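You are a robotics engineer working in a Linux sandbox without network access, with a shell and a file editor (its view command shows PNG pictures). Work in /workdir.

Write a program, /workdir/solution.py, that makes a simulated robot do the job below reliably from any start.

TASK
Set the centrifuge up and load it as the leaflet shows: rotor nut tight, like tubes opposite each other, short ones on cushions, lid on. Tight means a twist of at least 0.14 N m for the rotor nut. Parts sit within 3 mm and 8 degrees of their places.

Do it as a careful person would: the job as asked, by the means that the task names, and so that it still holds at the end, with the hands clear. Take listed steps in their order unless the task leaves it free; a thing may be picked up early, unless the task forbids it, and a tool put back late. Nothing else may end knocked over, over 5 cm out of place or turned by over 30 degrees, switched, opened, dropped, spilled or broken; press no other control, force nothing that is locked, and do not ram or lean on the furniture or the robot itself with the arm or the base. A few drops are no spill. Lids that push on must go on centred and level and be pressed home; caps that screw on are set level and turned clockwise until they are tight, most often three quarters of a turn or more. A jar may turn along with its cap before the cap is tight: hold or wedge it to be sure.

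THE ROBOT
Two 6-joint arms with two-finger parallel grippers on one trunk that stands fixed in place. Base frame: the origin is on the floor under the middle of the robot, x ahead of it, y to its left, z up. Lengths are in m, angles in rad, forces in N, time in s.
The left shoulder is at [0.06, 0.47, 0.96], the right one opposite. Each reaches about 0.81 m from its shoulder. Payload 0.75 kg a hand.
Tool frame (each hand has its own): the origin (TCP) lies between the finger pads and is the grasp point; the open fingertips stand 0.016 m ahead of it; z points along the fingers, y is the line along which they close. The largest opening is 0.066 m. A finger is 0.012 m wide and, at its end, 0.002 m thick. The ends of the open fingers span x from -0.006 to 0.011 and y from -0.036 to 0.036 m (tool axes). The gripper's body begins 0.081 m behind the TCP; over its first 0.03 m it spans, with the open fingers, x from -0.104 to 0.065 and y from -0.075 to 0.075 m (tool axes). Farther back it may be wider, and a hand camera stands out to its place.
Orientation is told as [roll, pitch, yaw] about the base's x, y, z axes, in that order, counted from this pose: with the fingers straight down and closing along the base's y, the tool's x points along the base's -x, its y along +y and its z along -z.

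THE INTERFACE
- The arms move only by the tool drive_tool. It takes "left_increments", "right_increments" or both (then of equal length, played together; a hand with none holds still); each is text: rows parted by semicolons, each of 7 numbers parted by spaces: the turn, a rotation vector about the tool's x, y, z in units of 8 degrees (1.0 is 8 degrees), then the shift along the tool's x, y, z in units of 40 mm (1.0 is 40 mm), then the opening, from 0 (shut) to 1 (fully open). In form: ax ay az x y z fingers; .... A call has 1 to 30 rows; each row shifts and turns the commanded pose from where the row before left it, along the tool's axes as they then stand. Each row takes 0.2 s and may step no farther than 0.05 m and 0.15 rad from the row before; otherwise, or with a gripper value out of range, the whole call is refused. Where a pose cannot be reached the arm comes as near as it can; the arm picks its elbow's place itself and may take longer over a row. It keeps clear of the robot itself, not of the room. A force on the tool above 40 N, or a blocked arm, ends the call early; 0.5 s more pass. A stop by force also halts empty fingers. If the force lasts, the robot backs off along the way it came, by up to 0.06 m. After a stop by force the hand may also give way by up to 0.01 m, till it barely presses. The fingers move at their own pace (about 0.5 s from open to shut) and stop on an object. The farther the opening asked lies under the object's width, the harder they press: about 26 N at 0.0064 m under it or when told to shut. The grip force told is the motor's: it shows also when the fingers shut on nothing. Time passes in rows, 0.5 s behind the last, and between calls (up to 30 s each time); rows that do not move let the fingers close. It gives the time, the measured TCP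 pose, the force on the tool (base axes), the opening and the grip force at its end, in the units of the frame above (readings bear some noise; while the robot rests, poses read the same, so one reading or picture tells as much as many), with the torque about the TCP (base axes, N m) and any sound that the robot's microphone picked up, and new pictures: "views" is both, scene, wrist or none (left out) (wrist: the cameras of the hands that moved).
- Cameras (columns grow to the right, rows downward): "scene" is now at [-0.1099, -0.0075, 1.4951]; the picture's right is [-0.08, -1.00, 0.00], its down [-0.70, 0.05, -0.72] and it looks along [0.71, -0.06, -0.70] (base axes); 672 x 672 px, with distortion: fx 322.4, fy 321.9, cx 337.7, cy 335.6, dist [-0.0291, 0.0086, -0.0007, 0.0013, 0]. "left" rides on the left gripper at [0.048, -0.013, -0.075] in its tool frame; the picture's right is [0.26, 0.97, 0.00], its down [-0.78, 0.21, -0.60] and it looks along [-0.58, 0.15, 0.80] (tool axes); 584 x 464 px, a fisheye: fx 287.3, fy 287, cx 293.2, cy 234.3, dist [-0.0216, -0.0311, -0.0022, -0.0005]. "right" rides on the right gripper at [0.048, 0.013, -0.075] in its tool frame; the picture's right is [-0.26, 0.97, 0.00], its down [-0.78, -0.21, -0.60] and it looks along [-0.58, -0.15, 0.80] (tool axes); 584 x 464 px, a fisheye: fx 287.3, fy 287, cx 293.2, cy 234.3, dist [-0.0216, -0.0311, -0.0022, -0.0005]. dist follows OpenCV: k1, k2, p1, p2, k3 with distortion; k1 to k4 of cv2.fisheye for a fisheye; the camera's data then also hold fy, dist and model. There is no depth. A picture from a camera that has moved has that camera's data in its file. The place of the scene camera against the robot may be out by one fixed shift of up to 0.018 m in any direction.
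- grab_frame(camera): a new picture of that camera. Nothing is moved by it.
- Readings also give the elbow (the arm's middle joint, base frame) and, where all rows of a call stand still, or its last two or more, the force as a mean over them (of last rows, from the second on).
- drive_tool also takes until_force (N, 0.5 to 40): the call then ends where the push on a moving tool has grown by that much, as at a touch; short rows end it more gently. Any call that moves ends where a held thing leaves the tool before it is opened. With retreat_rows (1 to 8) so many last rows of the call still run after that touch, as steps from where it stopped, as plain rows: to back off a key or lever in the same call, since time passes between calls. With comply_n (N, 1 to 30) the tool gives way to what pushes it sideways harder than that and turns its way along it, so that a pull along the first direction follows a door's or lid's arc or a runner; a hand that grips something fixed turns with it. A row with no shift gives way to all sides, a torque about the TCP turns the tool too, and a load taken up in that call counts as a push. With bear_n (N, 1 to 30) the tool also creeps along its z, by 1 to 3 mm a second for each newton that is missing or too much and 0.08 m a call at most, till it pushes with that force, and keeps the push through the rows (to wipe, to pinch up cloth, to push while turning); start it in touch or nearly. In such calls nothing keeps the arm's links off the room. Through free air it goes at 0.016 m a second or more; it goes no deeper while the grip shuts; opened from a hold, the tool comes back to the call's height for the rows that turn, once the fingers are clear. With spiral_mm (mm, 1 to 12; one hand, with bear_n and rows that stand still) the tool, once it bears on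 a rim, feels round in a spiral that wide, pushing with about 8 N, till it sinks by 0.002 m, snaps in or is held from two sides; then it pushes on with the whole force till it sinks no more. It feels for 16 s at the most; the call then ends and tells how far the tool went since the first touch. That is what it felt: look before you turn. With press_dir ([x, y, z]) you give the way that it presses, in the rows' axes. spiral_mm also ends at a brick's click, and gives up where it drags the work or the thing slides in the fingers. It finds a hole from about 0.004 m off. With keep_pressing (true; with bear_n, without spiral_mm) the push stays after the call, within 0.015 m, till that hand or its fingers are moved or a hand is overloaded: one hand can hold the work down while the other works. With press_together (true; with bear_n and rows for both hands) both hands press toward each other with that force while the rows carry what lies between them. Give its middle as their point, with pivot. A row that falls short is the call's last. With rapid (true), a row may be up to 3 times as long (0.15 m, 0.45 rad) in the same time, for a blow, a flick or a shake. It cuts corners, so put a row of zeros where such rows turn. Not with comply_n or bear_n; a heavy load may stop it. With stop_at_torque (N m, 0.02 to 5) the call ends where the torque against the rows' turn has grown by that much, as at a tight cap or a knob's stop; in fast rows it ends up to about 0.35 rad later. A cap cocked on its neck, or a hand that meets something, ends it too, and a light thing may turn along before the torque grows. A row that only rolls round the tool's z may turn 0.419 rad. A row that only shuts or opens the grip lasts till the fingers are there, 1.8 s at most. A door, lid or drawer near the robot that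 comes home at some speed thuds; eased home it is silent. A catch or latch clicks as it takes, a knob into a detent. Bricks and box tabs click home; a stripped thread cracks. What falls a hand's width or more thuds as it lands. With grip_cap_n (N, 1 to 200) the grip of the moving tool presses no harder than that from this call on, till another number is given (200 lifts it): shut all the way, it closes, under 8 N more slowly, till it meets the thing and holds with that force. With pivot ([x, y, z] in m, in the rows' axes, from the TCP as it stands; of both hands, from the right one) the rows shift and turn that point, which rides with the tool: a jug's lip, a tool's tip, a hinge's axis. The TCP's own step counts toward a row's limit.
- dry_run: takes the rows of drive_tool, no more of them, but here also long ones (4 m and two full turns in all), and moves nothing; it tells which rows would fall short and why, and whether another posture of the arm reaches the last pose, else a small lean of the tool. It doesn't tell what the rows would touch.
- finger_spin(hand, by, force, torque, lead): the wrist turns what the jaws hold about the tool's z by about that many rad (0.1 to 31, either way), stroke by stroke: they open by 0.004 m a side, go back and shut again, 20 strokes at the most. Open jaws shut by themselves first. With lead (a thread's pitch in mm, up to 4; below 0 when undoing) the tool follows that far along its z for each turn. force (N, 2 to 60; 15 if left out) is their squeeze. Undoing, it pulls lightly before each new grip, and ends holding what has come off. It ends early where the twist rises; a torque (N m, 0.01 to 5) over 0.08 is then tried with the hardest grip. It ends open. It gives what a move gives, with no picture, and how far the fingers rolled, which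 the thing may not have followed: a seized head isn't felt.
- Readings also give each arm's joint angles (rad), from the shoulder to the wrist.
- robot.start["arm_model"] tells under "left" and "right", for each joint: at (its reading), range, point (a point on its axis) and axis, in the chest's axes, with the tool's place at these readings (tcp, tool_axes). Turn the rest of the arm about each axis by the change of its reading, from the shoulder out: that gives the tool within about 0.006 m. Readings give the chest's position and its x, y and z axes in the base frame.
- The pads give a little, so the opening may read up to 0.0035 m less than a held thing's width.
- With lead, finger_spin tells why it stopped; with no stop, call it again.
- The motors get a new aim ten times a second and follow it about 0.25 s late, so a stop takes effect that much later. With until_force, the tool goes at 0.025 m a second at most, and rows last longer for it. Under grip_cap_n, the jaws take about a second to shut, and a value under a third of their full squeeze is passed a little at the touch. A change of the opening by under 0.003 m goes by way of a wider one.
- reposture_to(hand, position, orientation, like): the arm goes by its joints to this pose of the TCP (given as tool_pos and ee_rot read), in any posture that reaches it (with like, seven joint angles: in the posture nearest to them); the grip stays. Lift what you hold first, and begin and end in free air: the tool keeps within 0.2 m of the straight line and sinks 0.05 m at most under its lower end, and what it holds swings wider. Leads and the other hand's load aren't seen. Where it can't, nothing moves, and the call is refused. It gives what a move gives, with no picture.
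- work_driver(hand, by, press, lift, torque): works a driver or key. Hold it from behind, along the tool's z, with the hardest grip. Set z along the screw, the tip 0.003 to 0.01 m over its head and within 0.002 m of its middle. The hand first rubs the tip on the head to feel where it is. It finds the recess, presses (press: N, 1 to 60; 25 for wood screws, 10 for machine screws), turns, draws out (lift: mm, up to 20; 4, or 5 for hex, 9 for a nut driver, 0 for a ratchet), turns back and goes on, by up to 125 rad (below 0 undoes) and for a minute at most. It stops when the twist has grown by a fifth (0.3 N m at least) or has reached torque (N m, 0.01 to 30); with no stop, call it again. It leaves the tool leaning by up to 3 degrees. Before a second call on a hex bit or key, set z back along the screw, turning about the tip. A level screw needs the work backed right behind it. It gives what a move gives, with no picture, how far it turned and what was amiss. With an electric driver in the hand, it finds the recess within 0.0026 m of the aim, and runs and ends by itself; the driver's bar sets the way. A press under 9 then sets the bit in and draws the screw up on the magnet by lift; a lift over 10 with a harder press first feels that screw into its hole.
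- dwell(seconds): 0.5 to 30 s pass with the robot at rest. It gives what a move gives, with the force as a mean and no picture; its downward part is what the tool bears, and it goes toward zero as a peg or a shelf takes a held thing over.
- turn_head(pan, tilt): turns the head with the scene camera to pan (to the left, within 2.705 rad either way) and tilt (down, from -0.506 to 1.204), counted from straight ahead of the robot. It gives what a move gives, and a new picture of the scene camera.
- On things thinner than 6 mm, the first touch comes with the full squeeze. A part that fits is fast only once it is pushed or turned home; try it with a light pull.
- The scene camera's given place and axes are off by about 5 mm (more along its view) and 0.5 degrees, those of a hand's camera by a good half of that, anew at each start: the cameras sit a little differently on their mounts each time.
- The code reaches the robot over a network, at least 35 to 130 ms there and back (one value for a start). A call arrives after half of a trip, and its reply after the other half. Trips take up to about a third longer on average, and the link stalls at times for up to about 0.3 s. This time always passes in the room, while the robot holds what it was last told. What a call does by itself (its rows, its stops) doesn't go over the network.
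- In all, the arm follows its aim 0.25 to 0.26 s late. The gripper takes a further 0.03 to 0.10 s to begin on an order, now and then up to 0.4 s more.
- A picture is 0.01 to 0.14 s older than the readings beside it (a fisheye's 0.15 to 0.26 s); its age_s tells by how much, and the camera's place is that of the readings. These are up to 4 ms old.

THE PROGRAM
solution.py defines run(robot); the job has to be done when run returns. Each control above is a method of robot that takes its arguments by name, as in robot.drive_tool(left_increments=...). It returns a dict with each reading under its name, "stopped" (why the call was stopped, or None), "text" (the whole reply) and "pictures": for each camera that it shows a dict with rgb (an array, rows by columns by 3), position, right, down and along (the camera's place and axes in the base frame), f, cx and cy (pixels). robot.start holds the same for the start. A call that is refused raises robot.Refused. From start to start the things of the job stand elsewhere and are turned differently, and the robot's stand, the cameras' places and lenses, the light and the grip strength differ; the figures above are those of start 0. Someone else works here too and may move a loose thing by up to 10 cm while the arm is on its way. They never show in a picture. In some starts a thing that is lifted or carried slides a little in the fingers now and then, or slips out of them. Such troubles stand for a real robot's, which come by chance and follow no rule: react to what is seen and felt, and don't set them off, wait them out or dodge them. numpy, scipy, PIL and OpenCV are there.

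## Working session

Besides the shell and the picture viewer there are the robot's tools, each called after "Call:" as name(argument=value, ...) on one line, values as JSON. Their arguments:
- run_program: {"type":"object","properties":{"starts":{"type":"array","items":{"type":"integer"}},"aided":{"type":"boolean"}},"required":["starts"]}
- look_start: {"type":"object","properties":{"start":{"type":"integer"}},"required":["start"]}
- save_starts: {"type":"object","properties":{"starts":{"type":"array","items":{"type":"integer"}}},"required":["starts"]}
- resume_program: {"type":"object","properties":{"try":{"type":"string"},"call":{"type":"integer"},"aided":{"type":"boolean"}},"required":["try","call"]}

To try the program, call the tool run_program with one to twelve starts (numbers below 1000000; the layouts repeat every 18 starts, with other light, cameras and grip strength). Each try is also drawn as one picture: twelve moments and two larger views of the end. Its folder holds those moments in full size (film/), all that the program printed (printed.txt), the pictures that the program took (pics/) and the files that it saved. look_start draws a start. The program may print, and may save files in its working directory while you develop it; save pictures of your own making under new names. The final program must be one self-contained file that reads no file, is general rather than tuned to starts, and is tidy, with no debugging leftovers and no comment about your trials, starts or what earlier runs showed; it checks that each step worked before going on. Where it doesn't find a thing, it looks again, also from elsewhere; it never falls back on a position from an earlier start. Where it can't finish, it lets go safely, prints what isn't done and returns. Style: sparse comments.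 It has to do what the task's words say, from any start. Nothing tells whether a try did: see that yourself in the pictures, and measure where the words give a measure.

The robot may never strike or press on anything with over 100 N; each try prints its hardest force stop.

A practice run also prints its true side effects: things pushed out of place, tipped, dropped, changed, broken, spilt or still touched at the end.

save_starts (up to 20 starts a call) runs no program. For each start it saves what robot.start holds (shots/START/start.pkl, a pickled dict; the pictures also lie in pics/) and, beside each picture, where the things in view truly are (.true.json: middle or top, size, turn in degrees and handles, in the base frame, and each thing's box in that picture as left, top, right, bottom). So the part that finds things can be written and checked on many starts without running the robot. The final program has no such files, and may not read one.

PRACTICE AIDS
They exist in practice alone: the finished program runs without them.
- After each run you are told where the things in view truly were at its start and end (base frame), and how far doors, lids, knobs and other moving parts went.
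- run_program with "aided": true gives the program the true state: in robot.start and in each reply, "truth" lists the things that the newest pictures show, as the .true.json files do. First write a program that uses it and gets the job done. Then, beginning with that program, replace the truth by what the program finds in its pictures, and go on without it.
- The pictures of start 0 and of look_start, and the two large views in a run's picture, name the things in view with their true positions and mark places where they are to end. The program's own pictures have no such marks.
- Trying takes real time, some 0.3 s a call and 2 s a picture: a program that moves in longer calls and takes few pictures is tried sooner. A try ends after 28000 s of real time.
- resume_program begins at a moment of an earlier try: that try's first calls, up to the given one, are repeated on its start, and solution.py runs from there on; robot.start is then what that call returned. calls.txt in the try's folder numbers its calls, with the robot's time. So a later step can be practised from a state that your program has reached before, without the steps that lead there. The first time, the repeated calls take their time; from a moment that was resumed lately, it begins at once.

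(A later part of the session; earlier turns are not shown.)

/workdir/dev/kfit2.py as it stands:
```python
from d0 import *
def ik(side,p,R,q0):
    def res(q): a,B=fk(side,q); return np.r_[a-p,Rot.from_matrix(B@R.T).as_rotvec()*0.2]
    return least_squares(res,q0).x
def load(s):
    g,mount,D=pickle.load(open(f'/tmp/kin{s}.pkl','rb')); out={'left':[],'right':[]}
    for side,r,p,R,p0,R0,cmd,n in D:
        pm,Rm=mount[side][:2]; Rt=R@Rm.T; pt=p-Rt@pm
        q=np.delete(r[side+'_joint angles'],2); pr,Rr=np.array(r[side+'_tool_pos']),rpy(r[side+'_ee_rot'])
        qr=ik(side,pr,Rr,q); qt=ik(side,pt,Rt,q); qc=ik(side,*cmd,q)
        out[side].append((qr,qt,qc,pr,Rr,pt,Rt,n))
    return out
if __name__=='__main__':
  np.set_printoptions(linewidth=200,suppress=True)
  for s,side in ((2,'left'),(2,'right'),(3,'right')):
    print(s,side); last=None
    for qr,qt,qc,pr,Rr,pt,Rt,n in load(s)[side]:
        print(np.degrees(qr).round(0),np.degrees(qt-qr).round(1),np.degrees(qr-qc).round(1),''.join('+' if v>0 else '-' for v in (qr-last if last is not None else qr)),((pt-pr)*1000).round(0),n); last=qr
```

```bash
cd /workdir; cat dev/fit0.py dev/fit1.py dev/rfit.py dev/ffit4.py
```

```text
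from d0 import *
def finger_mask(cam):
    g=cam.img.max(2); m=(g<0.0)
    yy,xx=np.mgrid[:g.shape[0],:g.shape[1]]
    if not cam.fish: return m
    m|=np.hypot(xx-cam.c[0],yy-cam.c[1])>282
    return m|getattr(cam,'fm',False)
def edges(cam,feat,uv,n,pol,span,mask,minstep=0.08):
    s=np.arange(-span-1.5,span+1.51,0.5)
    pts=uv[:,None]+s[None,:,None]*n[:,None]
    prof=map_coordinates(feat,[pts[...,1],pts[...,0]],order=1,mode='nearest')
    d=(prof[:,2:]-prof[:,:-2]); d=np.where(pol[:,None]==0,np.abs(d),d*pol[:,None]); s=s[1:-1]
    pk=np.zeros_like(d); pk[:,1:-1]=np.where((d[:,1:-1]>=d[:,2:])&(d[:,1:-1]>=d[:,:-2]),d[:,1:-1],0)
    sc=np.minimum(pk,0.25)*np.exp(-0.5*(s/span)**2*1.5)
    j=np.clip(sc.argmax(1),1,len(s)-2); i=np.arange(len(j))
    a,b,c=d[i,j-1],d[i,j],d[i,j+1]
    off=s[j]+0.5*np.clip(0.5*(a-c)/np.minimum(a-2*b+c,-1e-6),-1,1)
    q=uv+off[:,None]*n
    H,W=feat.shape
    ok=(pk[i,j]>minstep/3)&(q[:,0]>2)&(q[:,0]<W-3)&(q[:,1]>2)&(q[:,1]<H-3)
    qi=np.clip(q.round().astype(int),0,[W-1,H-1]); ok&=~mask[qi[:,1],qi[:,0]]
    return q,ok
def setpose(cam,x):
    cam.R=Rot.from_rotvec(x[:3]).as_matrix()@cam.R0; cam.p=cam.p0+x[3:6]
def normals(cam,P,T):
    uv=cam.proj(P); t=cam.proj(P+1e-4*T)-uv; t/=np.linalg.norm(t,axis=1,keepdims=True)+1e-12
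    return uv,np.stack([-t[:,1],t[:,0]],1)
def coarse(cam,model,g,rng=0.12):
    P,T,pol,vis=model(g,cam.p); P,T,pol=P[vis],T[vis],pol[vis]
    f=gaussian_filter(cam.feat,2.5); gy,gx=np.gradient(f); gx[cam.mask]=0; gy[cam.mask]=0
    best=(-1,None); H,W=f.shape; R0=cam.R.copy()
    for c in np.arange(-0.06,0.061,0.03):
     for a in np.arange(-rng,rng,0.012):
      for b in np.arange(-rng,rng,0.012):
        cam.R=R0@Rot.from_rotvec([a,b,c]).as_matrix(); uv,n=normals(cam,P,T)
        i=np.clip(uv.round().astype(int),0,[W-1,H-1]); d=gx[i[:,1],i[:,0]]*n[:,0]+gy[i[:,1],i[:,0]]*n[:,1]
        s=np.clip(np.where(pol==0,abs(d),d*pol),-0.03,0.05).sum()
        if s>best[0]: best=(s,cam.R.copy())
    cam.R=best[1]
def bundle(cams,model,g0,gs,spans,x=None,ps=0.01,rs=0.06,extra=None):
    names=list(g0); ng=len(names); gv=np.array([g0[k] for k in names],float); gp=gv.copy(); gsig=np.array([gs.get(k,1e-6) for k in names])
    X=np.array([[*Rot.from_matrix(c.R@c.R0.T).as_rotvec(),*(c.p-c.p0)] for c in cams])
    for span in spans:
        obs=[]
        for c,x in zip(cams,X):
            setpose(c,x); P,T,pol,vis=model(dict(zip(names,gv)),c.p); uv,n=normals(c,P,T)
            q,ok=edges(c,c.feat,uv,n,pol,span,c.mask); ok&=vis; obs.append((q,n,ok)); c.obs=(q,ok,uv,vis)
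        def res(i,gv,x):
            c=cams[i]; setpose(c,x); P=model(dict(zip(names,gv)),c.p)[0]; q,n,ok=obs[i]
            r=((c.proj(P[ok])-q[ok])*n[ok]).sum(1)
            return np.concatenate([r,extra(c,dict(zip(names,gv)))]) if extra else r
        for it in range(3):
            N=ng+6*len(cams); A=np.zeros((N,N)); b=np.zeros(N); allr=[]
            for i in range(len(cams)):
                r=res(i,gv,X[i]); J=np.zeros((len(r),N))
                for k in range(ng):
                    if gsig[k]>1e-5: d=gv.copy(); d[k]+=1e-5; J[:,k]=(res(i,d,X[i])-r)/1e-5
                for k in range(6): d=X[i].copy(); d[k]+=1e-5; J[:,ng+6*i+k]=(res(i,gv,d)-r)/1e-5
                w=1/(1+(r/max(0.4,span/4))**2)**2; A+=J.T@(J*w[:,None]); b+=J.T@(w*r); allr.append(r)
            sig=np.concatenate([gsig]+[[rs]*3+[ps]*3]*len(cams)); cur=np.concatenate([gv-gp,X.ravel()])
            A+=np.diag(1/sig**2); b+=cur/sig**2; d=-np.linalg.solve(A,b); gv+=d[:ng]; X+=d[ng:].reshape(-1,6)
    for c,x in zip(cams,X): setpose(c,x)
    print('med',[round(float(np.median(abs(r))),2) for r in allr],[len(r) for r in allr])
    return dict(zip(names,gv)),X
def prep(cam,feat=None):
    cam.R0,cam.p0=cam.R.copy(),cam.p.copy(); cam.feat=np.log(cam.img.mean(2)+12) if feat is None else feat; cam.mask=finger_mask(cam); return cam
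def ring(r,z,n,pol,vis=None):
    P=circ(r,z,n); T=np.stack([-P[:,1],P[:,0],0*P[:,0]],1)/r
    return P,T,np.full(n,pol),np.ones(n,bool) if vis is None else vis(P)
def line(a,b,n,pol):
    a,b=np.array(a,float),np.array(b,float); t=(np.arange(n)+0.5)/n
    return a+t[:,None]*(b-a),np.tile(unit(b-a),(n,1)),np.full(n,pol),np.ones(n,bool)
def join(cs,R=np.eye(3),p=np.zeros(3)):
    P,T,pol,vis=[np.concatenate(x) for x in zip(*cs)]
    return P@R.T+p,T@R.T,pol,vis
def static_mask(cams):
    S=np.array([c.img.max(2) for c in cams]); m=(np.percentile(S,85,axis=0)<62)
    return cv2.dilate(cv2.morphologyEx(m.astype(np.uint8),cv2.MORPH_OPEN,np.ones((3,3))),np.ones((9,9)))>0
from d0 import *
from fit0 import static_mask, finger_mask, setpose, normals
CH=dict(gray=0,red=1,blue=2,yellow=3,purple=4,green=5,orange=6)
def channels(cam):
    L=np.log(cam.img+14); r,g,b=L[...,0],L[...,1],L[...,2]
    return np.stack([(r+g+b)/3,r-g,b-(r+g)/2,(r+g)/2-b,(r+b)/2-g,g-(r+b)/2,r-b],-1)
def samp(img,pts):
    return cv2.remap(img,pts[...,0].astype(np.float32),pts[...,1].astype(np.float32),cv2.INTER_CUBIC,borderMode=cv2.BORDER_REPLICATE)
def edges(cam,uv,n,pol,ch,span):
    s=np.arange(-span-2.5,span+2.51,0.5); pts=uv[:,None]+s[None,:,None]*n[:,None]
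    rgb=samp(cam.img,pts); L=np.log(np.maximum(rgb,0)+14)
    Wt=np.array([[1/3,1/3,1/3],[1,-1,0],[-.5,-.5,1],[.5,.5,-1],[.5,-1,.5],[-.5,1,-.5],[1,0,-1]])
    prof=(L*Wt[ch][:,None]).sum(2); d=prof[:,2:]-prof[:,:-2]; d=np.where(pol[:,None]==0,abs(d),d*pol[:,None]); s=s[1:-1]
    mag=np.linalg.norm(rgb[:,2:]-rgb[:,:-2],axis=2)
    pk=np.zeros_like(d); pk[:,3:-3]=np.where((d[:,3:-3]>=d[:,4:-2])&(d[:,3:-3]>=d[:,2:-4]),d[:,3:-3],0)
    j=np.clip((np.minimum(pk,0.25)*np.exp(-0.75*(s/span)**2)).argmax(1),3,len(s)-4); i=np.arange(len(j)); st=pk[i,j]
    j=j-2+np.stack([mag[i,j+k] for k in range(-2,3)],1).argmax(1)
    a,b,c=mag[i,j-1],mag[i,j],mag[i,j+1]
    q=uv+(s[j]+0.5*np.clip(0.5*(a-c)/np.minimum(a-2*b+c,-1e-6),-1,1))[:,None]*n
    H,W=cam.img.shape[:2]
    ok=(st>0.03)&(q[:,0]>2)&(q[:,0]<W-3)&(q[:,1]>2)&(q[:,1]<H-3)
    qi=np.clip(q.round().astype(int),0,[W-1,H-1]); ok&=~cam.mask[qi[:,1],qi[:,0]]
    return q,ok
def ring(r,z,n,pol,vis=None,ch=0):
    P=circ(r,z,n); T=np.stack([-P[:,1],P[:,0],0*P[:,0]],1)/r
    return [P,T,np.full(n,pol),np.ones(n,bool) if vis is None else vis(P),np.full(n,ch)]
def line(a,b,n,pol,ch=0,vis=True):
    a,b=np.array(a,float),np.array(b,float); t=(np.arange(n)+0.5)/n
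    return [a+t[:,None]*(b-a),np.tile(unit(b-a),(n,1)),np.full(n,pol),np.full(n,vis),np.full(n,ch)]
def join(cs,R=np.eye(3),p=np.zeros(3)):
    P,T,pol,vis,ch=[np.concatenate(x) for x in zip(*cs)]
    return [P@R.T+p,T@R.T,pol,vis,ch]
def hides(P,c,r,z0,z1):
    d=c-P; t0,t1=(z0-P[:,2])/d[:,2],(z1-P[:,2])/d[:,2]; lo,hi=np.maximum(np.minimum(t0,t1),0),np.maximum(t0,t1)
    t=np.clip(-(P[:,:2]*d[:,:2]).sum(1)/(d[:,:2]**2).sum(1),lo,np.maximum(hi,lo))
    return (hi>lo)&(np.linalg.norm(P[:,:2]+t[:,None]*d[:,:2],axis=1)<r)
def cyl(c,r,z0,z1,pol,ch,n=24,m=8,ends=(1,1)):
    D=np.hypot(c[0],c[1]); a=np.arctan2(c[1],c[0]); h=np.arccos(min(r/D,1)); cs=[]
    for sg in(1,-1):
        e=r*np.array([np.cos(a+sg*h),np.sin(a+sg*h)]); A,B=[*e,z0],[*e,z1]
        cs.append(line(*((A,B) if sg>0 else (B,A)),m,pol,ch,D>r*1.3))
    cs.append(ring(r,z1,n,pol,lambda P:(P[:,:2]@c[:2]<r*r)&bool(ends[1]),ch)); cs.append(ring(r,z0,n,pol,lambda P:(P[:,:2]@c[:2]>r*r)&bool(ends[0]),ch))
    return join(cs)
def bundle(cams,model,g0,gs,spans,ps=0.01,rs=0.06,verbose=True):
    names=list(g0); ng=len(names); gv=np.array([g0[k] for k in names],float); gp=gv.copy(); gsig=np.array([gs.get(k,1e-7) for k in names])
    X=np.array([[*Rot.from_matrix(c.R@c.R0.T).as_rotvec(),*(c.p-c.p0)] for c in cams])
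    for span in spans:
        obs=[]
        for c,x in zip(cams,X):
            setpose(c,x); P,T,pol,vis,ch=model(dict(zip(names,gv)),c); uv,n=normals(c,P,T)
            q,ok=edges(c,uv,n,pol,ch,span); ok&=vis; obs.append((q,n,ok)); c.obs=(q,ok,uv,vis)
        def res(i,gv,x):
            c=cams[i]; setpose(c,x); P=model(dict(zip(names,gv)),c)[0]; q,n,ok=obs[i]
            return ((c.proj(P[ok])-q[ok])*n[ok]).sum(1)
        Js=[];rs0=[]; N=ng+6*len(cams)
        for i in range(len(cams)):
            r=res(i,gv,X[i]); J=np.zeros((len(r),N))
            for k in range(ng):
                if gsig[k]>1e-6: d=gv.copy(); d[k]+=1e-5; J[:,k]=(res(i,d,X[i])-r)/1e-5
            for k in range(6): d=X[i].copy(); d[k]+=1e-5; J[:,ng+6*i+k]=(res(i,gv,d)-r)/1e-5
            Js.append(J); rs0.append(r)
        J=np.vstack(Js); r=np.concatenate(rs0); d=np.zeros(N)
        sig=np.concatenate([gsig]+[[rs]*3+[ps]*3]*len(cams)); cur=np.concatenate([gv-gp,X.ravel()])
        for it in range(6):
            w=1/(1+((r+J@d)/max(0.5,span/(1+it)))**2)**2
            d=-np.linalg.solve(J.T@(J*w[:,None])+np.diag(1/sig**2),J.T@(w*r)+cur/sig**2)
        gv+=d[:ng]; X+=d[ng:].reshape(-1,6)
    for c,x in zip(cams,X): setpose(c,x)
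    g=dict(zip(names,gv))
    if verbose:
        print('med',[round(float(np.median(abs(r))),2) for r in rs0 if len(r)],[len(r) for r in rs0]); print({k:round(float(v)*1000,2) for k,v in g.items()})
    return g,X
def coarse(cam,model,g,rng=0.12):
    P,T,pol,vis,ch=model(g,cam); P,T,pol,ch=P[vis],T[vis],pol[vis],ch[vis]
    f=gaussian_filter(channels(cam),(2.5,2.5,0)); gy,gx=np.gradient(f,axis=(0,1)); gx[cam.mask]=0; gy[cam.mask]=0
    best=(-1,None); H,W=f.shape[:2]; R0=cam.R.copy()
    for c in np.arange(-0.09,0.091,0.03):
     for a in np.arange(-rng,rng,0.012):
      for b in np.arange(-rng,rng,0.012):
        cam.R=R0@Rot.from_rotvec([a,b,c]).as_matrix(); uv,n=normals(cam,P,T)
        i=np.clip(uv.round().astype(int),0,[W-1,H-1]); d=gx[i[:,1],i[:,0],ch]*n[:,0]+gy[i[:,1],i[:,0],ch]*n[:,1]
        s=np.clip(np.where(pol==0,abs(d),d*pol),-0.03,0.05).sum()
        if s>best[0]: best=(s,cam.R.copy())
    cam.R=best[1]
def prep(cam):
    cam.R0,cam.p0=cam.R.copy(),cam.p.copy(); cam.mask=finger_mask(cam); return cam
def sleeve(g,c):
    b=cyl(c,g['sr'],0,0.066-g['sh'],-1,1,ends=(1,0)); b[3]&=~hides(b[0],c,g['sR']+0.0005,0.066-g['sh'],0.066)
    return join([b,cyl(c,g['sR'],0.066-g['sh'],0.066,-1,1,m=2,ends=(0,1))])
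def at(fn,g,cam,p,R=np.eye(3)): p=np.array(p,float); return join([fn(g,R.T@(cam.p-p))],R,p)
def centri(g,c):
    def through(P,r,z):
        t=(z-P[:,2])/(c[2]-P[:,2]); Q=P+t[:,None]*(c-P); return np.hypot(Q[:,0],Q[:,1])<r-0.002
    H=0.108
    below=lambda P: through(P,g['r1'],H)&through(P,g['r2'],g['z2'])
    cs=[ring(g['r1'],H,90,1,lambda P:(P[:,:2]@c[:2])<g['r1']**2*0.9),ring(g['r2'],g['z2'],90,1,lambda P:through(P,g['r1'],H)&((P[:,:2]@c[:2])<g['r2']**2*0.9)),ring(g['r2'],g['z3'],90,-1,below),
      ring(g['r4'],g['z4'],36,1,lambda P:below(P)&((P[:,:2]@c[:2])<g['r4']**2*0.9)),ring(g['r4'],g['z3'],36,1,lambda P:below(P)&((P[:,:2]@c[:2])>g['r4']**2*1.1))]
    K=[[g['x0'],-g['ly'],H+g['lz']],[g['x1'],-g['ly'],H+g['lz']],[g['x1'],g['ly'],H+g['lz']],[g['x0'],g['ly'],H+g['lz']]]
    return join(cs+[line(K[i],K[(i+1)%4],[8,30][i%2],1) for i in range(4)])
def load4():
    log=pickle.load(open('/workdir/runs/004_start1/log.pkl','rb'))
    C={t:Cam(pic_of(g)) for t,g,*_ in log}
    for pre in (['cent','spindle','lid','tubes'],['Lcent','rot','nut']):
        cs=[c for t,c in C.items() if any(t.startswith(p) for p in pre)]; m=static_mask(cs)
        for c in cs: c.fm=m
    return {t:prep(c) for t,c in C.items()}
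SLV=[[0.666,0.324,0.74],[0.536,0.338,0.74],[0.675,0.136,0.74],[0.666,0.189,0.74],[0.435,0.08,0.744],[0.617,-0.035,0.74]]
from fit1 import *
C=load4(); cams=[c for t,c in C.items() if t.startswith('rot')]
def rotor(g,c):
    b=g['b']; cs=[]; t=np.tan(np.pi/6)
    for k in range(6):
        Rk=rz(k*np.pi/3); ck=Rk.T@c; nrm=np.array([-np.sin(b),0,np.cos(b)]); u=np.array([np.cos(b),0,np.sin(b)]); h=np.array([g['hr'],0,g['hz']])
        top=h+u*g['s1']; low=top-nrm*g['th']; up=(ck-h)@nrm>0.01; side=(ck-top)@u>0
        e=lambda p:(p+[0,-p[0]*t,0],p+[0,p[0]*t,0])
        hole=join([ring(g['rh'],0,24,0,None,0)],ry(-b),h); hole[3]&=((ck-h)@nrm>0.35*np.linalg.norm(ck-h))&~hides(hole[0],ck,g['R']+0.001,0.02,g['H'])
        cs.append(join([line(*e(top),14,-1,2,up and not side),line(*e(low),14,-1,2,side),hole,line([g['hx'],-g['hx']*t,g['H']],[g['hx'],g['hx']*t,g['H']],4,1,0)],Rk))
    cs.append(ring(g['R'],g['H'],36,0,None,0))
    return join(cs)
def model(g,cam):
    return join([at(rotor,g,cam,[0.44,0.185,0.744],rz(np.pi/2))]+[at(sleeve,g,cam,p) for p in SLV])
if __name__=='__main__':
    g=dict(b=np.radians(30),hr=0.049,hz=0.032,s1=0.026,th=0.01,rh=0.0095,R=0.018,H=0.04,hx=0.0055,sr=0.009,sR=0.011,sh=0.008)
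    for c in cams: coarse(c,model,g)
    gs={k:0.004 for k in g}; gs['b']=0.1
    g,X=bundle(cams,model,g,gs,[10,8,6,5,4,4,3,3,2,2,2]); print(np.degrees(g['b'])); print(np.c_[np.degrees(X[:,:3]),X[:,3:]*1000].round(1))
    pickle.dump((g,X),open('/tmp/rot.pkl','wb'))
    tile([crop(c,c.proj([0.44,0.185,0.77]),150,2,[c.obs[2][c.obs[3]]],grid=False) for c in cams],3,'/workdir/v/a.png')
from fit1 import *
cams,groups,_=pickle.load(open('/tmp/fing.pkl','rb'))
g={k+a:v/1000 for k,p in dict(A=(4.1,0.3,17),B=(-5.1,0.1,16),E=(-2.3,1.8,-0.2),F=(-18.6,6.1,-55),D=(16.5,20.9,-37.1),C=(-24.5,6.1,-55),T=(4.1,1.0,17),G=(8.5,5,-42)).items() for a,v in zip('xyz',p)}
def model(g,cam):
    cs=[]
    for sg in(1,-1):
        pt=lambda k:np.array([g[k+'x'],sg*(g[k+'y']+cam.w/2),g[k+'z']])
        seen=sg*cam.p[1]<cam.w/2+0.001; wide=cam.w>0.015
        def seg(a,b,n,pol,vis,t0=0.05,t1=0.95): a,b=pt(a),pt(b); return line(a+t0*(b-a),a+t1*(b-a),n,pol*sg,0,vis)
        cs+=[seg('B','C',20,1,seen and wide),seg('A','B',5,1,seen and wide,0.2,0.8),seg('D','T',16,1,True,0.3,0.95),seg('E','F',14,1,seen and wide,0.1,0.85),seg('G','E',10,1,seen and wide,0.45,0.9)]
    return join(cs)
def coarse_t(cam):
    P,T,pol,vis,ch=model(g,cam); P,T,pol=P[vis],T[vis],pol[vis]
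    f=gaussian_filter(channels(cam)[...,0],2.0); gy,gx=np.gradient(f); uv,n=normals(cam,P,T)
    a=np.arange(-0.007,0.0071,0.001); D=np.stack(np.meshgrid(a,a,a),-1).reshape(-1,3)
    i=np.clip(cam.proj(P[None]-D[:,None]).round().astype(int),0,[583,463])
    s=np.clip((gx[i[...,1],i[...,0]]*n[:,0]+gy[i[...,1],i[...,0]]*n[:,1])*pol,-0.1,0.15).sum(1); cam.p=cam.p0+D[s.argmax()]
if __name__=='__main__':
    cams,groups=zip(*[(c,gr) for c,gr in zip(cams,groups) if c.w>0.03])
    gs={k:0.003 for k in g}
    for rep in range(2):
        for c in cams: c.R=c.R0.copy(); c.p=c.p0.copy(); coarse_t(c)
        g,X=bundle(cams,model,g,gs,[8,6,5,4,3,3,2,2],ps=0.0025,rs=0.006)
    for c,gr,x in list(zip(cams,groups,X))[:24]: print(gr,c.w,np.degrees(x[:3]).round(2),(x[3:]*1000).round(1),(c.p*1000).round(1))
    print(np.degrees(X[:,:3]).std(0),X[:,3:].std(0)*1000,X[:,3:].mean(0)*1000)
    pickle.dump((g,X),open('/tmp/fing4.pkl','wb'))
    tile([crop(cams[i],(292,232),292,1.5,[cams[i].obs[2][cams[i].obs[3]]],gain=2.2,grid=False)[250:760] for i in (0,4)],2,'/workdir/v/b.png')
```

View /workdir/start0/pics/000_scene.png

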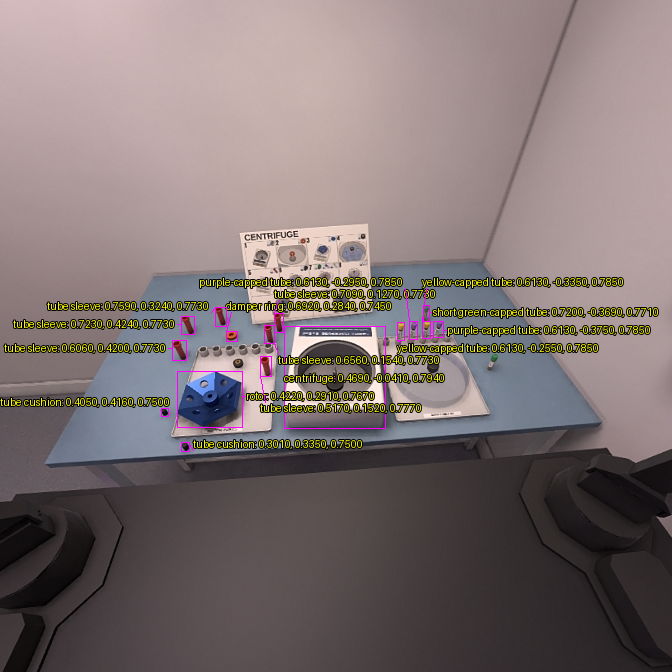

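```bash
cd /workdir; cat dev/kfit.py dev/kfit3.py; cat dev/e2.py; ls v; ls runs; ls runs/006_start1 runs/006_start1/pics; python3 -c "
import json
d=json.load(open('shots/1/pics/'+[f for f in __import__('os').listdir('shots/1/pics') if 'scene.true' in f][0]))
print(json.dumps(d)[:5000])"
```

```text
from fit1 import *
import ffit4, rfit, itertools, json, sys
FG=pickle.load(open('/tmp/fing4.pkl','rb'))[0]; ffit4.g=FG
HULLS=[np.array([[-1,-0.6,16],[8.5,-0.6,16],[8.5,1.5,16],[-1,1.5,16],[-27,6.4,-55],[-27,27,-55],[19,24,-36],[19,5,-36],[0,28,-55]])/1000,
       np.array([[x,y,z] for x,z in ((18,-38),(25,-42),(28,-48),(27,-57),(22,-80),(-20,-80),(-22,-55)) for y in (5,28)])/1000]
def fmask(c,w):
    m=np.zeros(c.rgb.shape[:2],np.uint8); t=np.linspace(0,1,8)[:,None]
    for H in HULLS:
        for sg in (1,-1):
            P=(H+[0,w/2,0])*[1,sg,1]
            for a,b,d in itertools.combinations(P,3):
                E=np.vstack([a+t*(b-a),b+t*(d-b),d+t*(a-d)]); cv2.fillPoly(m,[c.proj(E).round().astype(np.int32)],1)
    return cv2.dilate(m,np.ones((5,5)))>0
def toolcam(pic,r,side):
    c=Cam(pic); R=rpy(r[side+'_ee_rot']); p=np.array(r[side+'_tool_pos'])
    c.p=R.T@(c.p-p); c.R=R.T@c.R; c.w=0.066; c.side=side; return prep(c)
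GC=pickle.load(open('/tmp/cent2.pkl','rb'))[0]; GR=pickle.load(open('/tmp/rot.pkl','rb'))[0]
if __name__=='__main__':
  s=int(sys.argv[1])
  log=pickle.load(open(f'/workdir/runs/005_start{s}/log.pkl','rb')); truth=json.load(open(f'/workdir/shots/{s}/pics/000_scene.true.json'))['things']
  T=lambda n:[t for t in truth if n in t['name']]
  mount={}; masks={}
  for t,g,r,side,*_ in log:
    if t=='fing%s1.0'%side:
        c=toolcam(pic_of(g),r,side); ffit4.coarse_t(c); bundle([c],ffit4.model,FG,{},[6,4,3,2,2],ps=0.0025,rs=0.005,verbose=False); mount[side]=(c.p.copy(),c.R.copy(),c.p0,c.R0); masks[side]=fmask(c,0.066)
        if side=='left': im=c.rgb.copy(); im[masks[side]]//=2; im[masks[side],1]+=50; cv2.imwrite('/workdir/v/a.png',im[...,::-1])
  cams=[]
  for t,g,r,side,cp,cR in log:
    if t.startswith('cal'):
        c=Cam(pic_of(g)); c.fm=masks[side]; prep(c); c.side=side; c.r=r; c.cmd=(cp,cR); cams.append(c)
  def cap(ch): return lambda g,c: cyl(c,g['capr'],0.083-g['caph'],0.083,-1,ch,m=4)
  ce,ro=T('centrifuge')[0],T('rotor')[0]
  def model(g,cam):
    Rb=rz(np.radians(ce['yaw']+90)+g['yaw']); pb=np.array([*ce['centre'][:2],0.74])+Rb@[g['off'],0,0]
    cs=[at(centri,g,cam,pb,Rb),at(rfit.rotor,g,cam,[ro['centre'][0]+g['rx'],ro['centre'][1]+g['ry'],0.744],rz(np.radians(ro['yaw'])+g['ryaw']))]
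    cs+=[at(sleeve,g,cam,[*t['centre'][:2],t['foot_top_z'][0]]) for t in T('sleeve')]
    cs+=[at(cap(3+('purple' in t['name'])),g,cam,[*t['centre'][:2],0.744]) for t in T('yellow')+T('purple')]
    o=join(cs); o[3]&=np.linalg.norm(o[0]-cam.p,axis=1)<0.45; return o
  g={**GC,**GR}; g.update(rx=0,ry=0,ryaw=0,yaw=0,off=0.024,capr=0.008,caph=0.018,sr=0.0087,sR=0.011)
  for c in cams: coarse(c,model,g,0.13)
  g,X=bundle(cams,model,g,{},[12,10,8,6,5,4,3],verbose=False)
  gs={k:0.002 for k in g}; gs.update(b=0.02,yaw=0.01,ryaw=0.01,rx=0.0004,ry=0.0004,sh=0)
  gs['sh']=1e-7
  g,X=bundle(cams,model,g,gs,[4,3,2,2,2])
  pickle.dump((g,mount,[(c.side,c.r,c.p,c.R,c.p0,c.R0,c.cmd,int(c.obs[1].sum())) for c in cams]),open(f'/tmp/kin{s}.pkl','wb'))
  print(np.c_[np.degrees(X[:,:3]),X[:,3:]*1000].round(1)[::4].tolist())
from kfit2 import *
np.set_printoptions(linewidth=200,suppress=True)
def grav(side,q):
    a=np.sin(q[1]+0.196); b=np.sin(q[1]+q[2]); p,R=fk(side,q); m=SG[side]
    Rf=rz(m*q[0])@ry(q[1]+q[2]); ax4=m*Rf[:,2]; ax5=(Rf@rz(m*q[3]))[:,1]; mom=np.cross(R[:,2],[0,0,-1]); ax2=Rf[:,1]
    return np.array([0,0.55*a+0.35*b+0.1*mom@ax2,0.75*b+0.25*mom@ax2,mom@ax4,mom@ax5,0])
def pred(side,q,x):
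    p,R=fk(side,q+x[:6]+x[6:12]*grav(side,q)); return p+R@x[12:15]+x[18:21],R@Rot.from_rotvec(x[15:18]).as_matrix()
for name,sig in (('off',[.05]*6+[1e-6]*15),('off+grav',[.05]*6+[.03]*6+[1e-6]*9),('off+tool',[.05]*6+[1e-6]*6+[.01]*3+[.03]*3+[1e-6]*3),('all',[.05]*6+[.03]*6+[.01]*3+[.03]*3+[.005]*3)):
  print(name); sig=np.array(sig)
  for s in (2,3,7):
    D=load(s)
    for side in D:
        d=[x for x in D[side] if x[-1]>195]
        def res(x,raw=False):
            o=[]
            for qr,qt,qc,pr,Rr,pt,Rt,n in d:
                p,R=pred(side,qr,x); o.append(np.r_[(p-pt)*1000,np.degrees(Rot.from_matrix(R@Rt.T).as_rotvec())])
            o=np.array(o)
            return o if raw else np.r_[(o/[1,1,1,.3,.3,.3]).ravel(),x/sig]
        x=least_squares(res,np.zeros(21),x_scale=0.01).x
        print(s,side[0],res(x,1).std(0).round(2),np.degrees(x[:6]).round(1),np.degrees(x[7:11]).round(1),(x[12:15]*1000).round(1),np.degrees(x[15:18]).round(1),(x[18:]*1000).round(1))
def run(robot):
    L,R=Arm(robot,'left'),Arm(robot,'right')
    log=[]
    def shot(a,tag,cam=None):
        r=robot.grab_frame(camera=cam or a.side); log.append((tag,r,a.r,L.r,R.r)); a.rep(tag)
    def go(a,p,Rm,tag=None):
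        p=np.array(p,float)
        if reach(a.side,p,Rm)>0.595: print('skip',tag,reach(a.side,p,Rm)); return
        a.go(p,Rm,hold=2)
        if tag: shot(a,tag)
    go(R,[0.4,-0.2,1.0],aim(0.6,0))
    for k in range(3): R.go(n=1); R.rep('still')
    for d in ([1,0,0],[-1,0,0],[0,0,-1],[0,0,1],[0,1,0]):
        for k in range(5): R.go(R.cp+0.001*np.array(d),n=1); print(d,((R.p-[0.4,-0.2,1.0])*1000).round(1),((R.p-R.cp)*1000).round(1),R.F,R.r['clock'])
    S=np.array([0.45,-0.136,0.80])
    i=0
    for az,tilt,roll,dist in [(0.7,0,0,0.25),(0.7,0.2,0,0.2),(0.7,-0.3,0,0.2),(0.0,0,0,0.16),(1.5,0,0,0.16),(0.7,0,0,0.13),(0.7,0.3,0,0.16),(0.7,-0.3,0,0.12),(-0.8,0,0,0.18),(2.3,0,0,0.18)]:
        Rm=aim(az,tilt,roll); p=lookat('right',S,dist,Rm); p[2]=max(p[2],0.88); go(R,p,Rm,'cent%d'%i); i+=1
    go(R,[0.4,-0.2,0.95],aim(0.7,0))
    go(R,[0.43,-0.145,0.87],aim(0.7,0)); go(R,[0.425,-0.158,0.825],aim(0.7,0),'spindle');  go(R,[0.43,-0.145,0.9],aim(0.7,0))
    go(R,[0.35,-0.4,0.95],aim(0.2,0),'lid0')
    go(R,[0.36,-0.42,0.84],aim(0.2,0.2),'lid1')
    go(R,[0.50,-0.42,0.86],aim(0.0,0.1),'tubes0')
    go(R,[0.53,-0.41,0.82],aim(0.0,0.3),'tubes1')
    go(R,[0.50,-0.42,0.9],aim(0.0,0.1))
    go(R,[0.35,-0.1,1.05],aim(1.57,0.9))
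    go(L,[0.35,0.14,1.02],aim(0,0)); shot(L,'hand0','right'); shot(L,'hand0s','scene')
    go(L,[0.35,0.14,1.02],aim(-1.57,0)); shot(L,'hand1','right'); shot(L,'hand1s','scene')
    go(R,[0.3,-0.5,1.05],aim(0,0))
    i=0
    for az,tilt,roll,dist in [(-0.9,0.7,0,0.25),(-0.6,0.8,0,0.2)]:
        Rm=aim(az,tilt,roll); p=lookat('left',S,dist,Rm); p[2]=max(p[2],0.92); go(L,p,Rm,'Lcent%d'%i); i+=1
    S=np.array([0.44,0.185,0.78]); i=0
    for az,tilt,roll,dist in [(-0.6,0,0,0.22),(-0.6,-0.4,0,0.18),(-0.6,0.4,0,0.2),(0.5,0,0,0.16),(-1.5,0,0,0.16),(0,0.7,0,0.2)]:
        Rm=aim(az,tilt,roll); p=lookat('left',S,dist,Rm); p[2]=max(p[2],0.86); go(L,p,Rm,'rot%d'%i); i+=1
    go(L,[0.35,0.3,0.9],aim(0,0.3))
    go(L,[0.40,0.355,0.79],aim(0,0),'nut')
    go(L,[0.40,0.355,0.9],aim(0,0))
    pickle.dump(log,open('log.pkl','wb'))
a.png
b.png
m0.png
m1.png
002_start1
003_start1
004_start1
005_start2
005_start3
005_start7
006_start1
runs/006_start1:
calls.txt
film
film.png
log.pkl
pics
printed.txt
solution.py

runs/006_start1/pics:
000_left.json
000_left.png
000_right.json
000_right.png
000_scene.json
000_scene.png
007_right.json
007_right.png
009_right.json
009_right.png
012_right.json
012_right.png
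014_right.json
014_right.png
035_left.json
035_left.png
054_right.json
054_right.png
057_right.json
057_right.png
059_right.json
059_right.png
{"time_s": 0.0, "things": [{"name": "centrifuge", "centre": [0.425, -0.136, 0.794], "size": [0.24, 0.29, 0.108], "yaw": -87.0, "tilt": 0, "foot_top_z": [0.74, 0.848], "box": [331, 287, 423, 378]}, {"name": "damper ring", "centre": [0.645, 0.057, 0.745], "size": [0.036, 0.036, 0.01], "yaw": 80.0, "tilt": 0, "foot_top_z": [0.74, 0.75], "box": [309, 292, 319, 300]}, {"name": "rotor", "centre": [0.44, 0.185, 0.767], "size": [0.152, 0.171, 0.046], "yaw": -90.0, "tilt": 0, "foot_top_z": [0.744, 0.79], "box": [251, 314, 299, 356]}, {"name": "tube sleeve", "centre": [0.666, 0.324, 0.773], "size": [0.024, 0.022, 0.066], "yaw": -13.0, "tilt": 0, "foot_top_z": [0.74, 0.806], "box": [239, 282, 249, 297]}, {"name": "yellow-capped tube", "centre": [0.563, -0.355, 0.785], "size": [0.016, 0.016, 0.083], "yaw": -90.0, "tilt": 0, "foot_top_z": [0.744, 0.827], "box": [423, 289, 431, 304]}, {"name": "tube sleeve", "centre": [0.536, 0.338, 0.773], "size": [0.024, 0.022, 0.066], "yaw": 75.0, "tilt": 0, "foot_top_z": [0.74, 0.806], "box": [229, 307, 241, 323]}, {"name": "purple-capped tube", "centre": [0.563, -0.475, 0.785], "size": [0.016, 0.016, 0.083], "yaw": -90.0, "tilt": 0, "foot_top_z": [0.744, 0.827], "box": [454, 288, 464, 302]}, {"name": "tube sleeve", "centre": [0.675, 0.136, 0.773], "size": [0.024, 0.022, 0.066], "yaw": 10.0, "tilt": 0, "foot_top_z": [0.74, 0.806], "box": [289, 278, 297, 294]}, {"name": "tube cushion", "centre": [0.266, 0.247, 0.75], "size": [0.013, 0.013, 0.02], "yaw": 43.0, "tilt": 0, "foot_top_z": [0.74, 0.76], "box": [249, 382, 255, 389]}, {"name": "short green-capped tube", "centre": [0.624, -0.498, 0.771], "size": [0.016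, 0.016, 0.063], "yaw": -33.0, "tilt": 0, "foot_top_z": [0.74, 0.803], "box": [453, 283, 462, 295]}, {"name": "tube sleeve", "centre": [0.666, 0.189, 0.773], "size": [0.024, 0.022, 0.066], "yaw": 98.0, "tilt": 0, "foot_top_z": [0.74, 0.806], "box": [275, 280, 283, 297]}, {"name": "yellow-capped tube", "centre": [0.563, -0.435, 0.785], "size": [0.016, 0.016, 0.083], "yaw": -90.0, "tilt": 0, "foot_top_z": [0.744, 0.827], "box": [443, 288, 453, 303]}, {"name": "tube sleeve", "centre": [0.435, 0.08, 0.777], "size": [0.024, 0.022, 0.066], "yaw": 95.0, "tilt": 0, "foot_top_z": [0.744, 0.81], "box": [302, 325, 310, 341]}, {"name": "purple-capped tube", "centre": [0.563, -0.395, 0.785], "size": [0.016, 0.016, 0.083], "yaw": -90.0, "tilt": 0, "foot_top_z": [0.744, 0.827], "box": [433, 288, 442, 303]}, {"name": "tube sleeve", "centre": [0.617, -0.035, 0.773], "size": [0.024, 0.022, 0.066], "yaw": -37.0, "tilt": 0, "foot_top_z": [0.74, 0.806], "box": [334, 287, 341, 292]}, {"name": "tube cushion", "centre": [0.291, 0.057, 0.754], "size": [0.013, 0.013, 0.02], "yaw": 24.0, "tilt": 0, "foot_top_z": [0.744, 0.764], "box": [312, 371, 316, 377]}]}
```

```bash
cd /workdir; cat dev/mont.py; python3 - <<'E'
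import cv2,numpy as np
ims=[cv2.imread(f'runs/006_start1/pics/{n}_right.png') for n in ('054','057','059')]
ims=[cv2.resize(cv2.rotate(i,cv2.ROTATE_180),None,fx=2,fy=2,interpolation=cv2.INTER_CUBIC) for i in ims]
cv2.imwrite('v/a.png',np.hstack(ims[:2])); cv2.imwrite('v/b.png',ims[2])
E
ls runs/004_start1/pics | grep png | tr '\n' ' '
```

```text
import sys,cv2,numpy as np
# mont.py out cols scale [rot] files...
out,cols,sc=sys.argv[1],int(sys.argv[2]),float(sys.argv[3]); fs=sys.argv[4:]
rot=fs[0]=='rot'
if rot: fs=fs[1:]
ims=[]
for f in fs:
    im=cv2.imread(f)
    if rot: im=im[::-1,::-1].copy()
    im=cv2.resize(im,None,fx=sc,fy=sc,interpolation=cv2.INTER_CUBIC if sc>1 else cv2.INTER_AREA)
    cv2.putText(im,f.split('/')[-1][:-4],(5,18),0,0.55,(0,255,255),1); ims.append(im)
H=max(i.shape[0] for i in ims);W=max(i.shape[1] for i in ims)
ims=[cv2.copyMakeBorder(i,0,H-i.shape[0],0,W-i.shape[1],0) for i in ims]
while len(ims)%cols: ims.append(np.zeros_like(ims[0]))
cv2.imwrite(out,np.vstack([np.hstack(ims[i:i+cols]) for i in range(0,len(ims),cols)]))
000_left.png 000_right.png 000_scene.png 036_right.png 038_right.png 040_right.png 043_right.png 045_right.png 048_right.png 050_right.png 052_right.png 055_right.png 058_right.png 063_right.png 067_right.png 069_right.png 071_right.png 074_right.png 079_right.png 080_scene.png 082_right.png 083_scene.png 087_left.png 089_left.png 091_left.png 094_left.png 096_left.png 099_left.png 101_left.png 104_left.png 107_left.png 
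```

View /workdir/v/a.png

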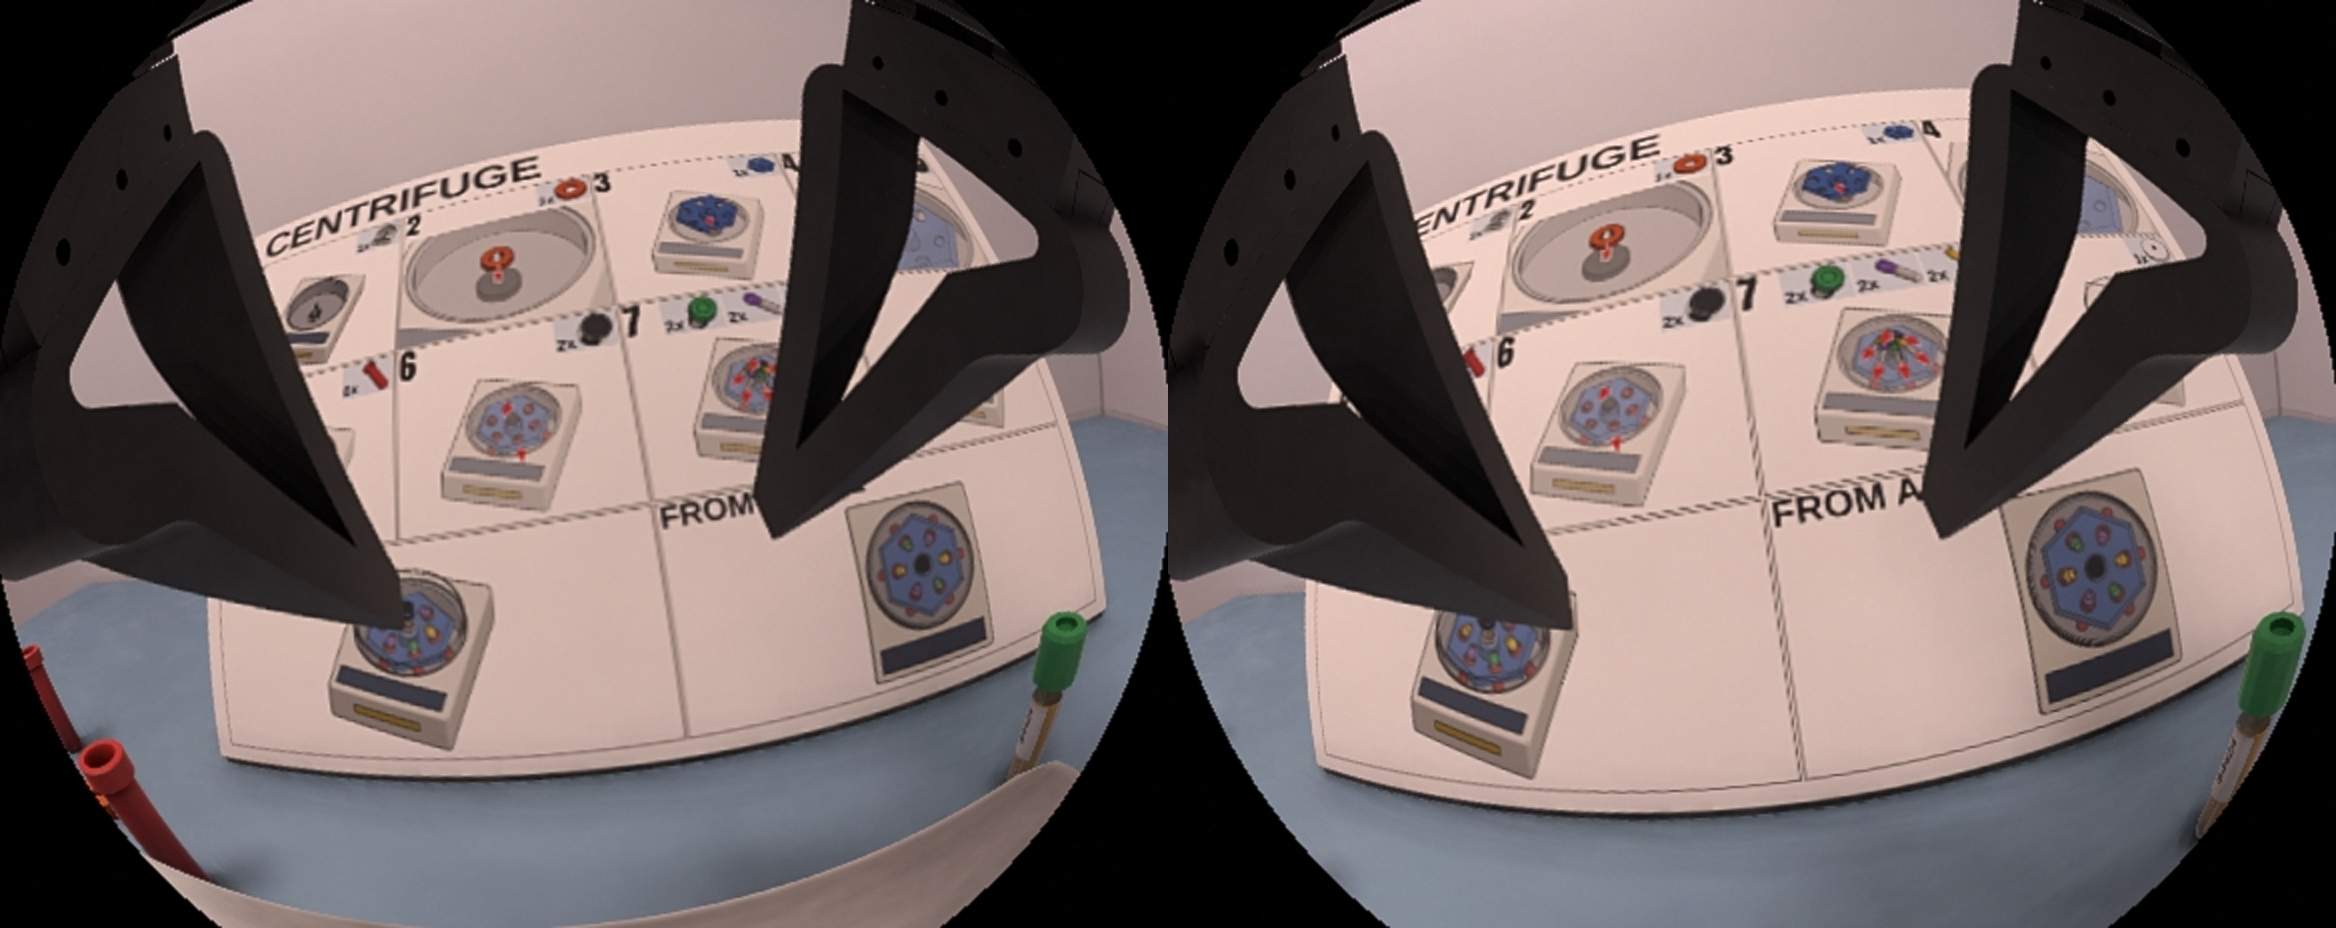

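View /workdir/v/b.png

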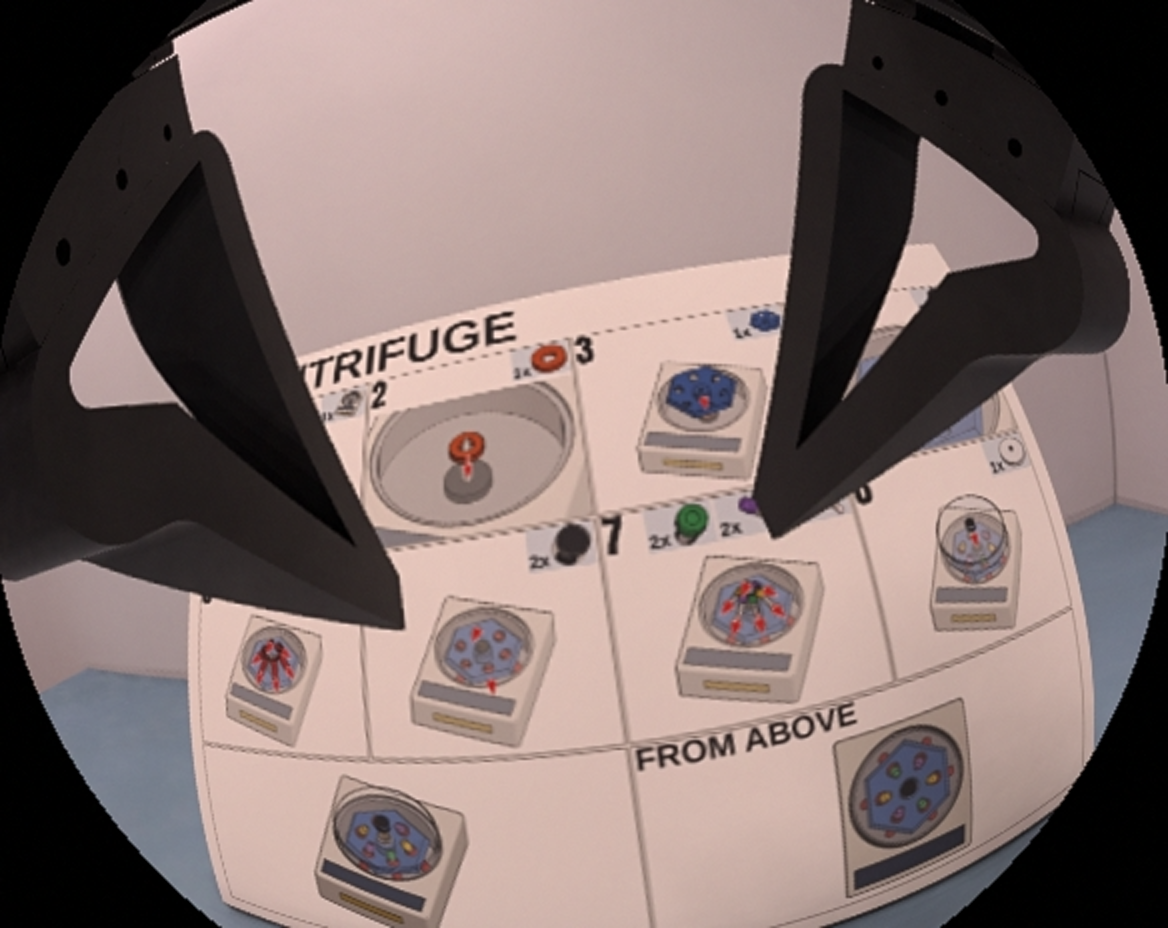

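```bash
cd /workdir/runs/004_start1/pics; python3 /workdir/dev/mont.py /workdir/v/a.png 3 1.1 rot 063_right.png 067_right.png 069_right.png 074_right.png 101_left.png 107_left.png
```

```text
(no output)
```

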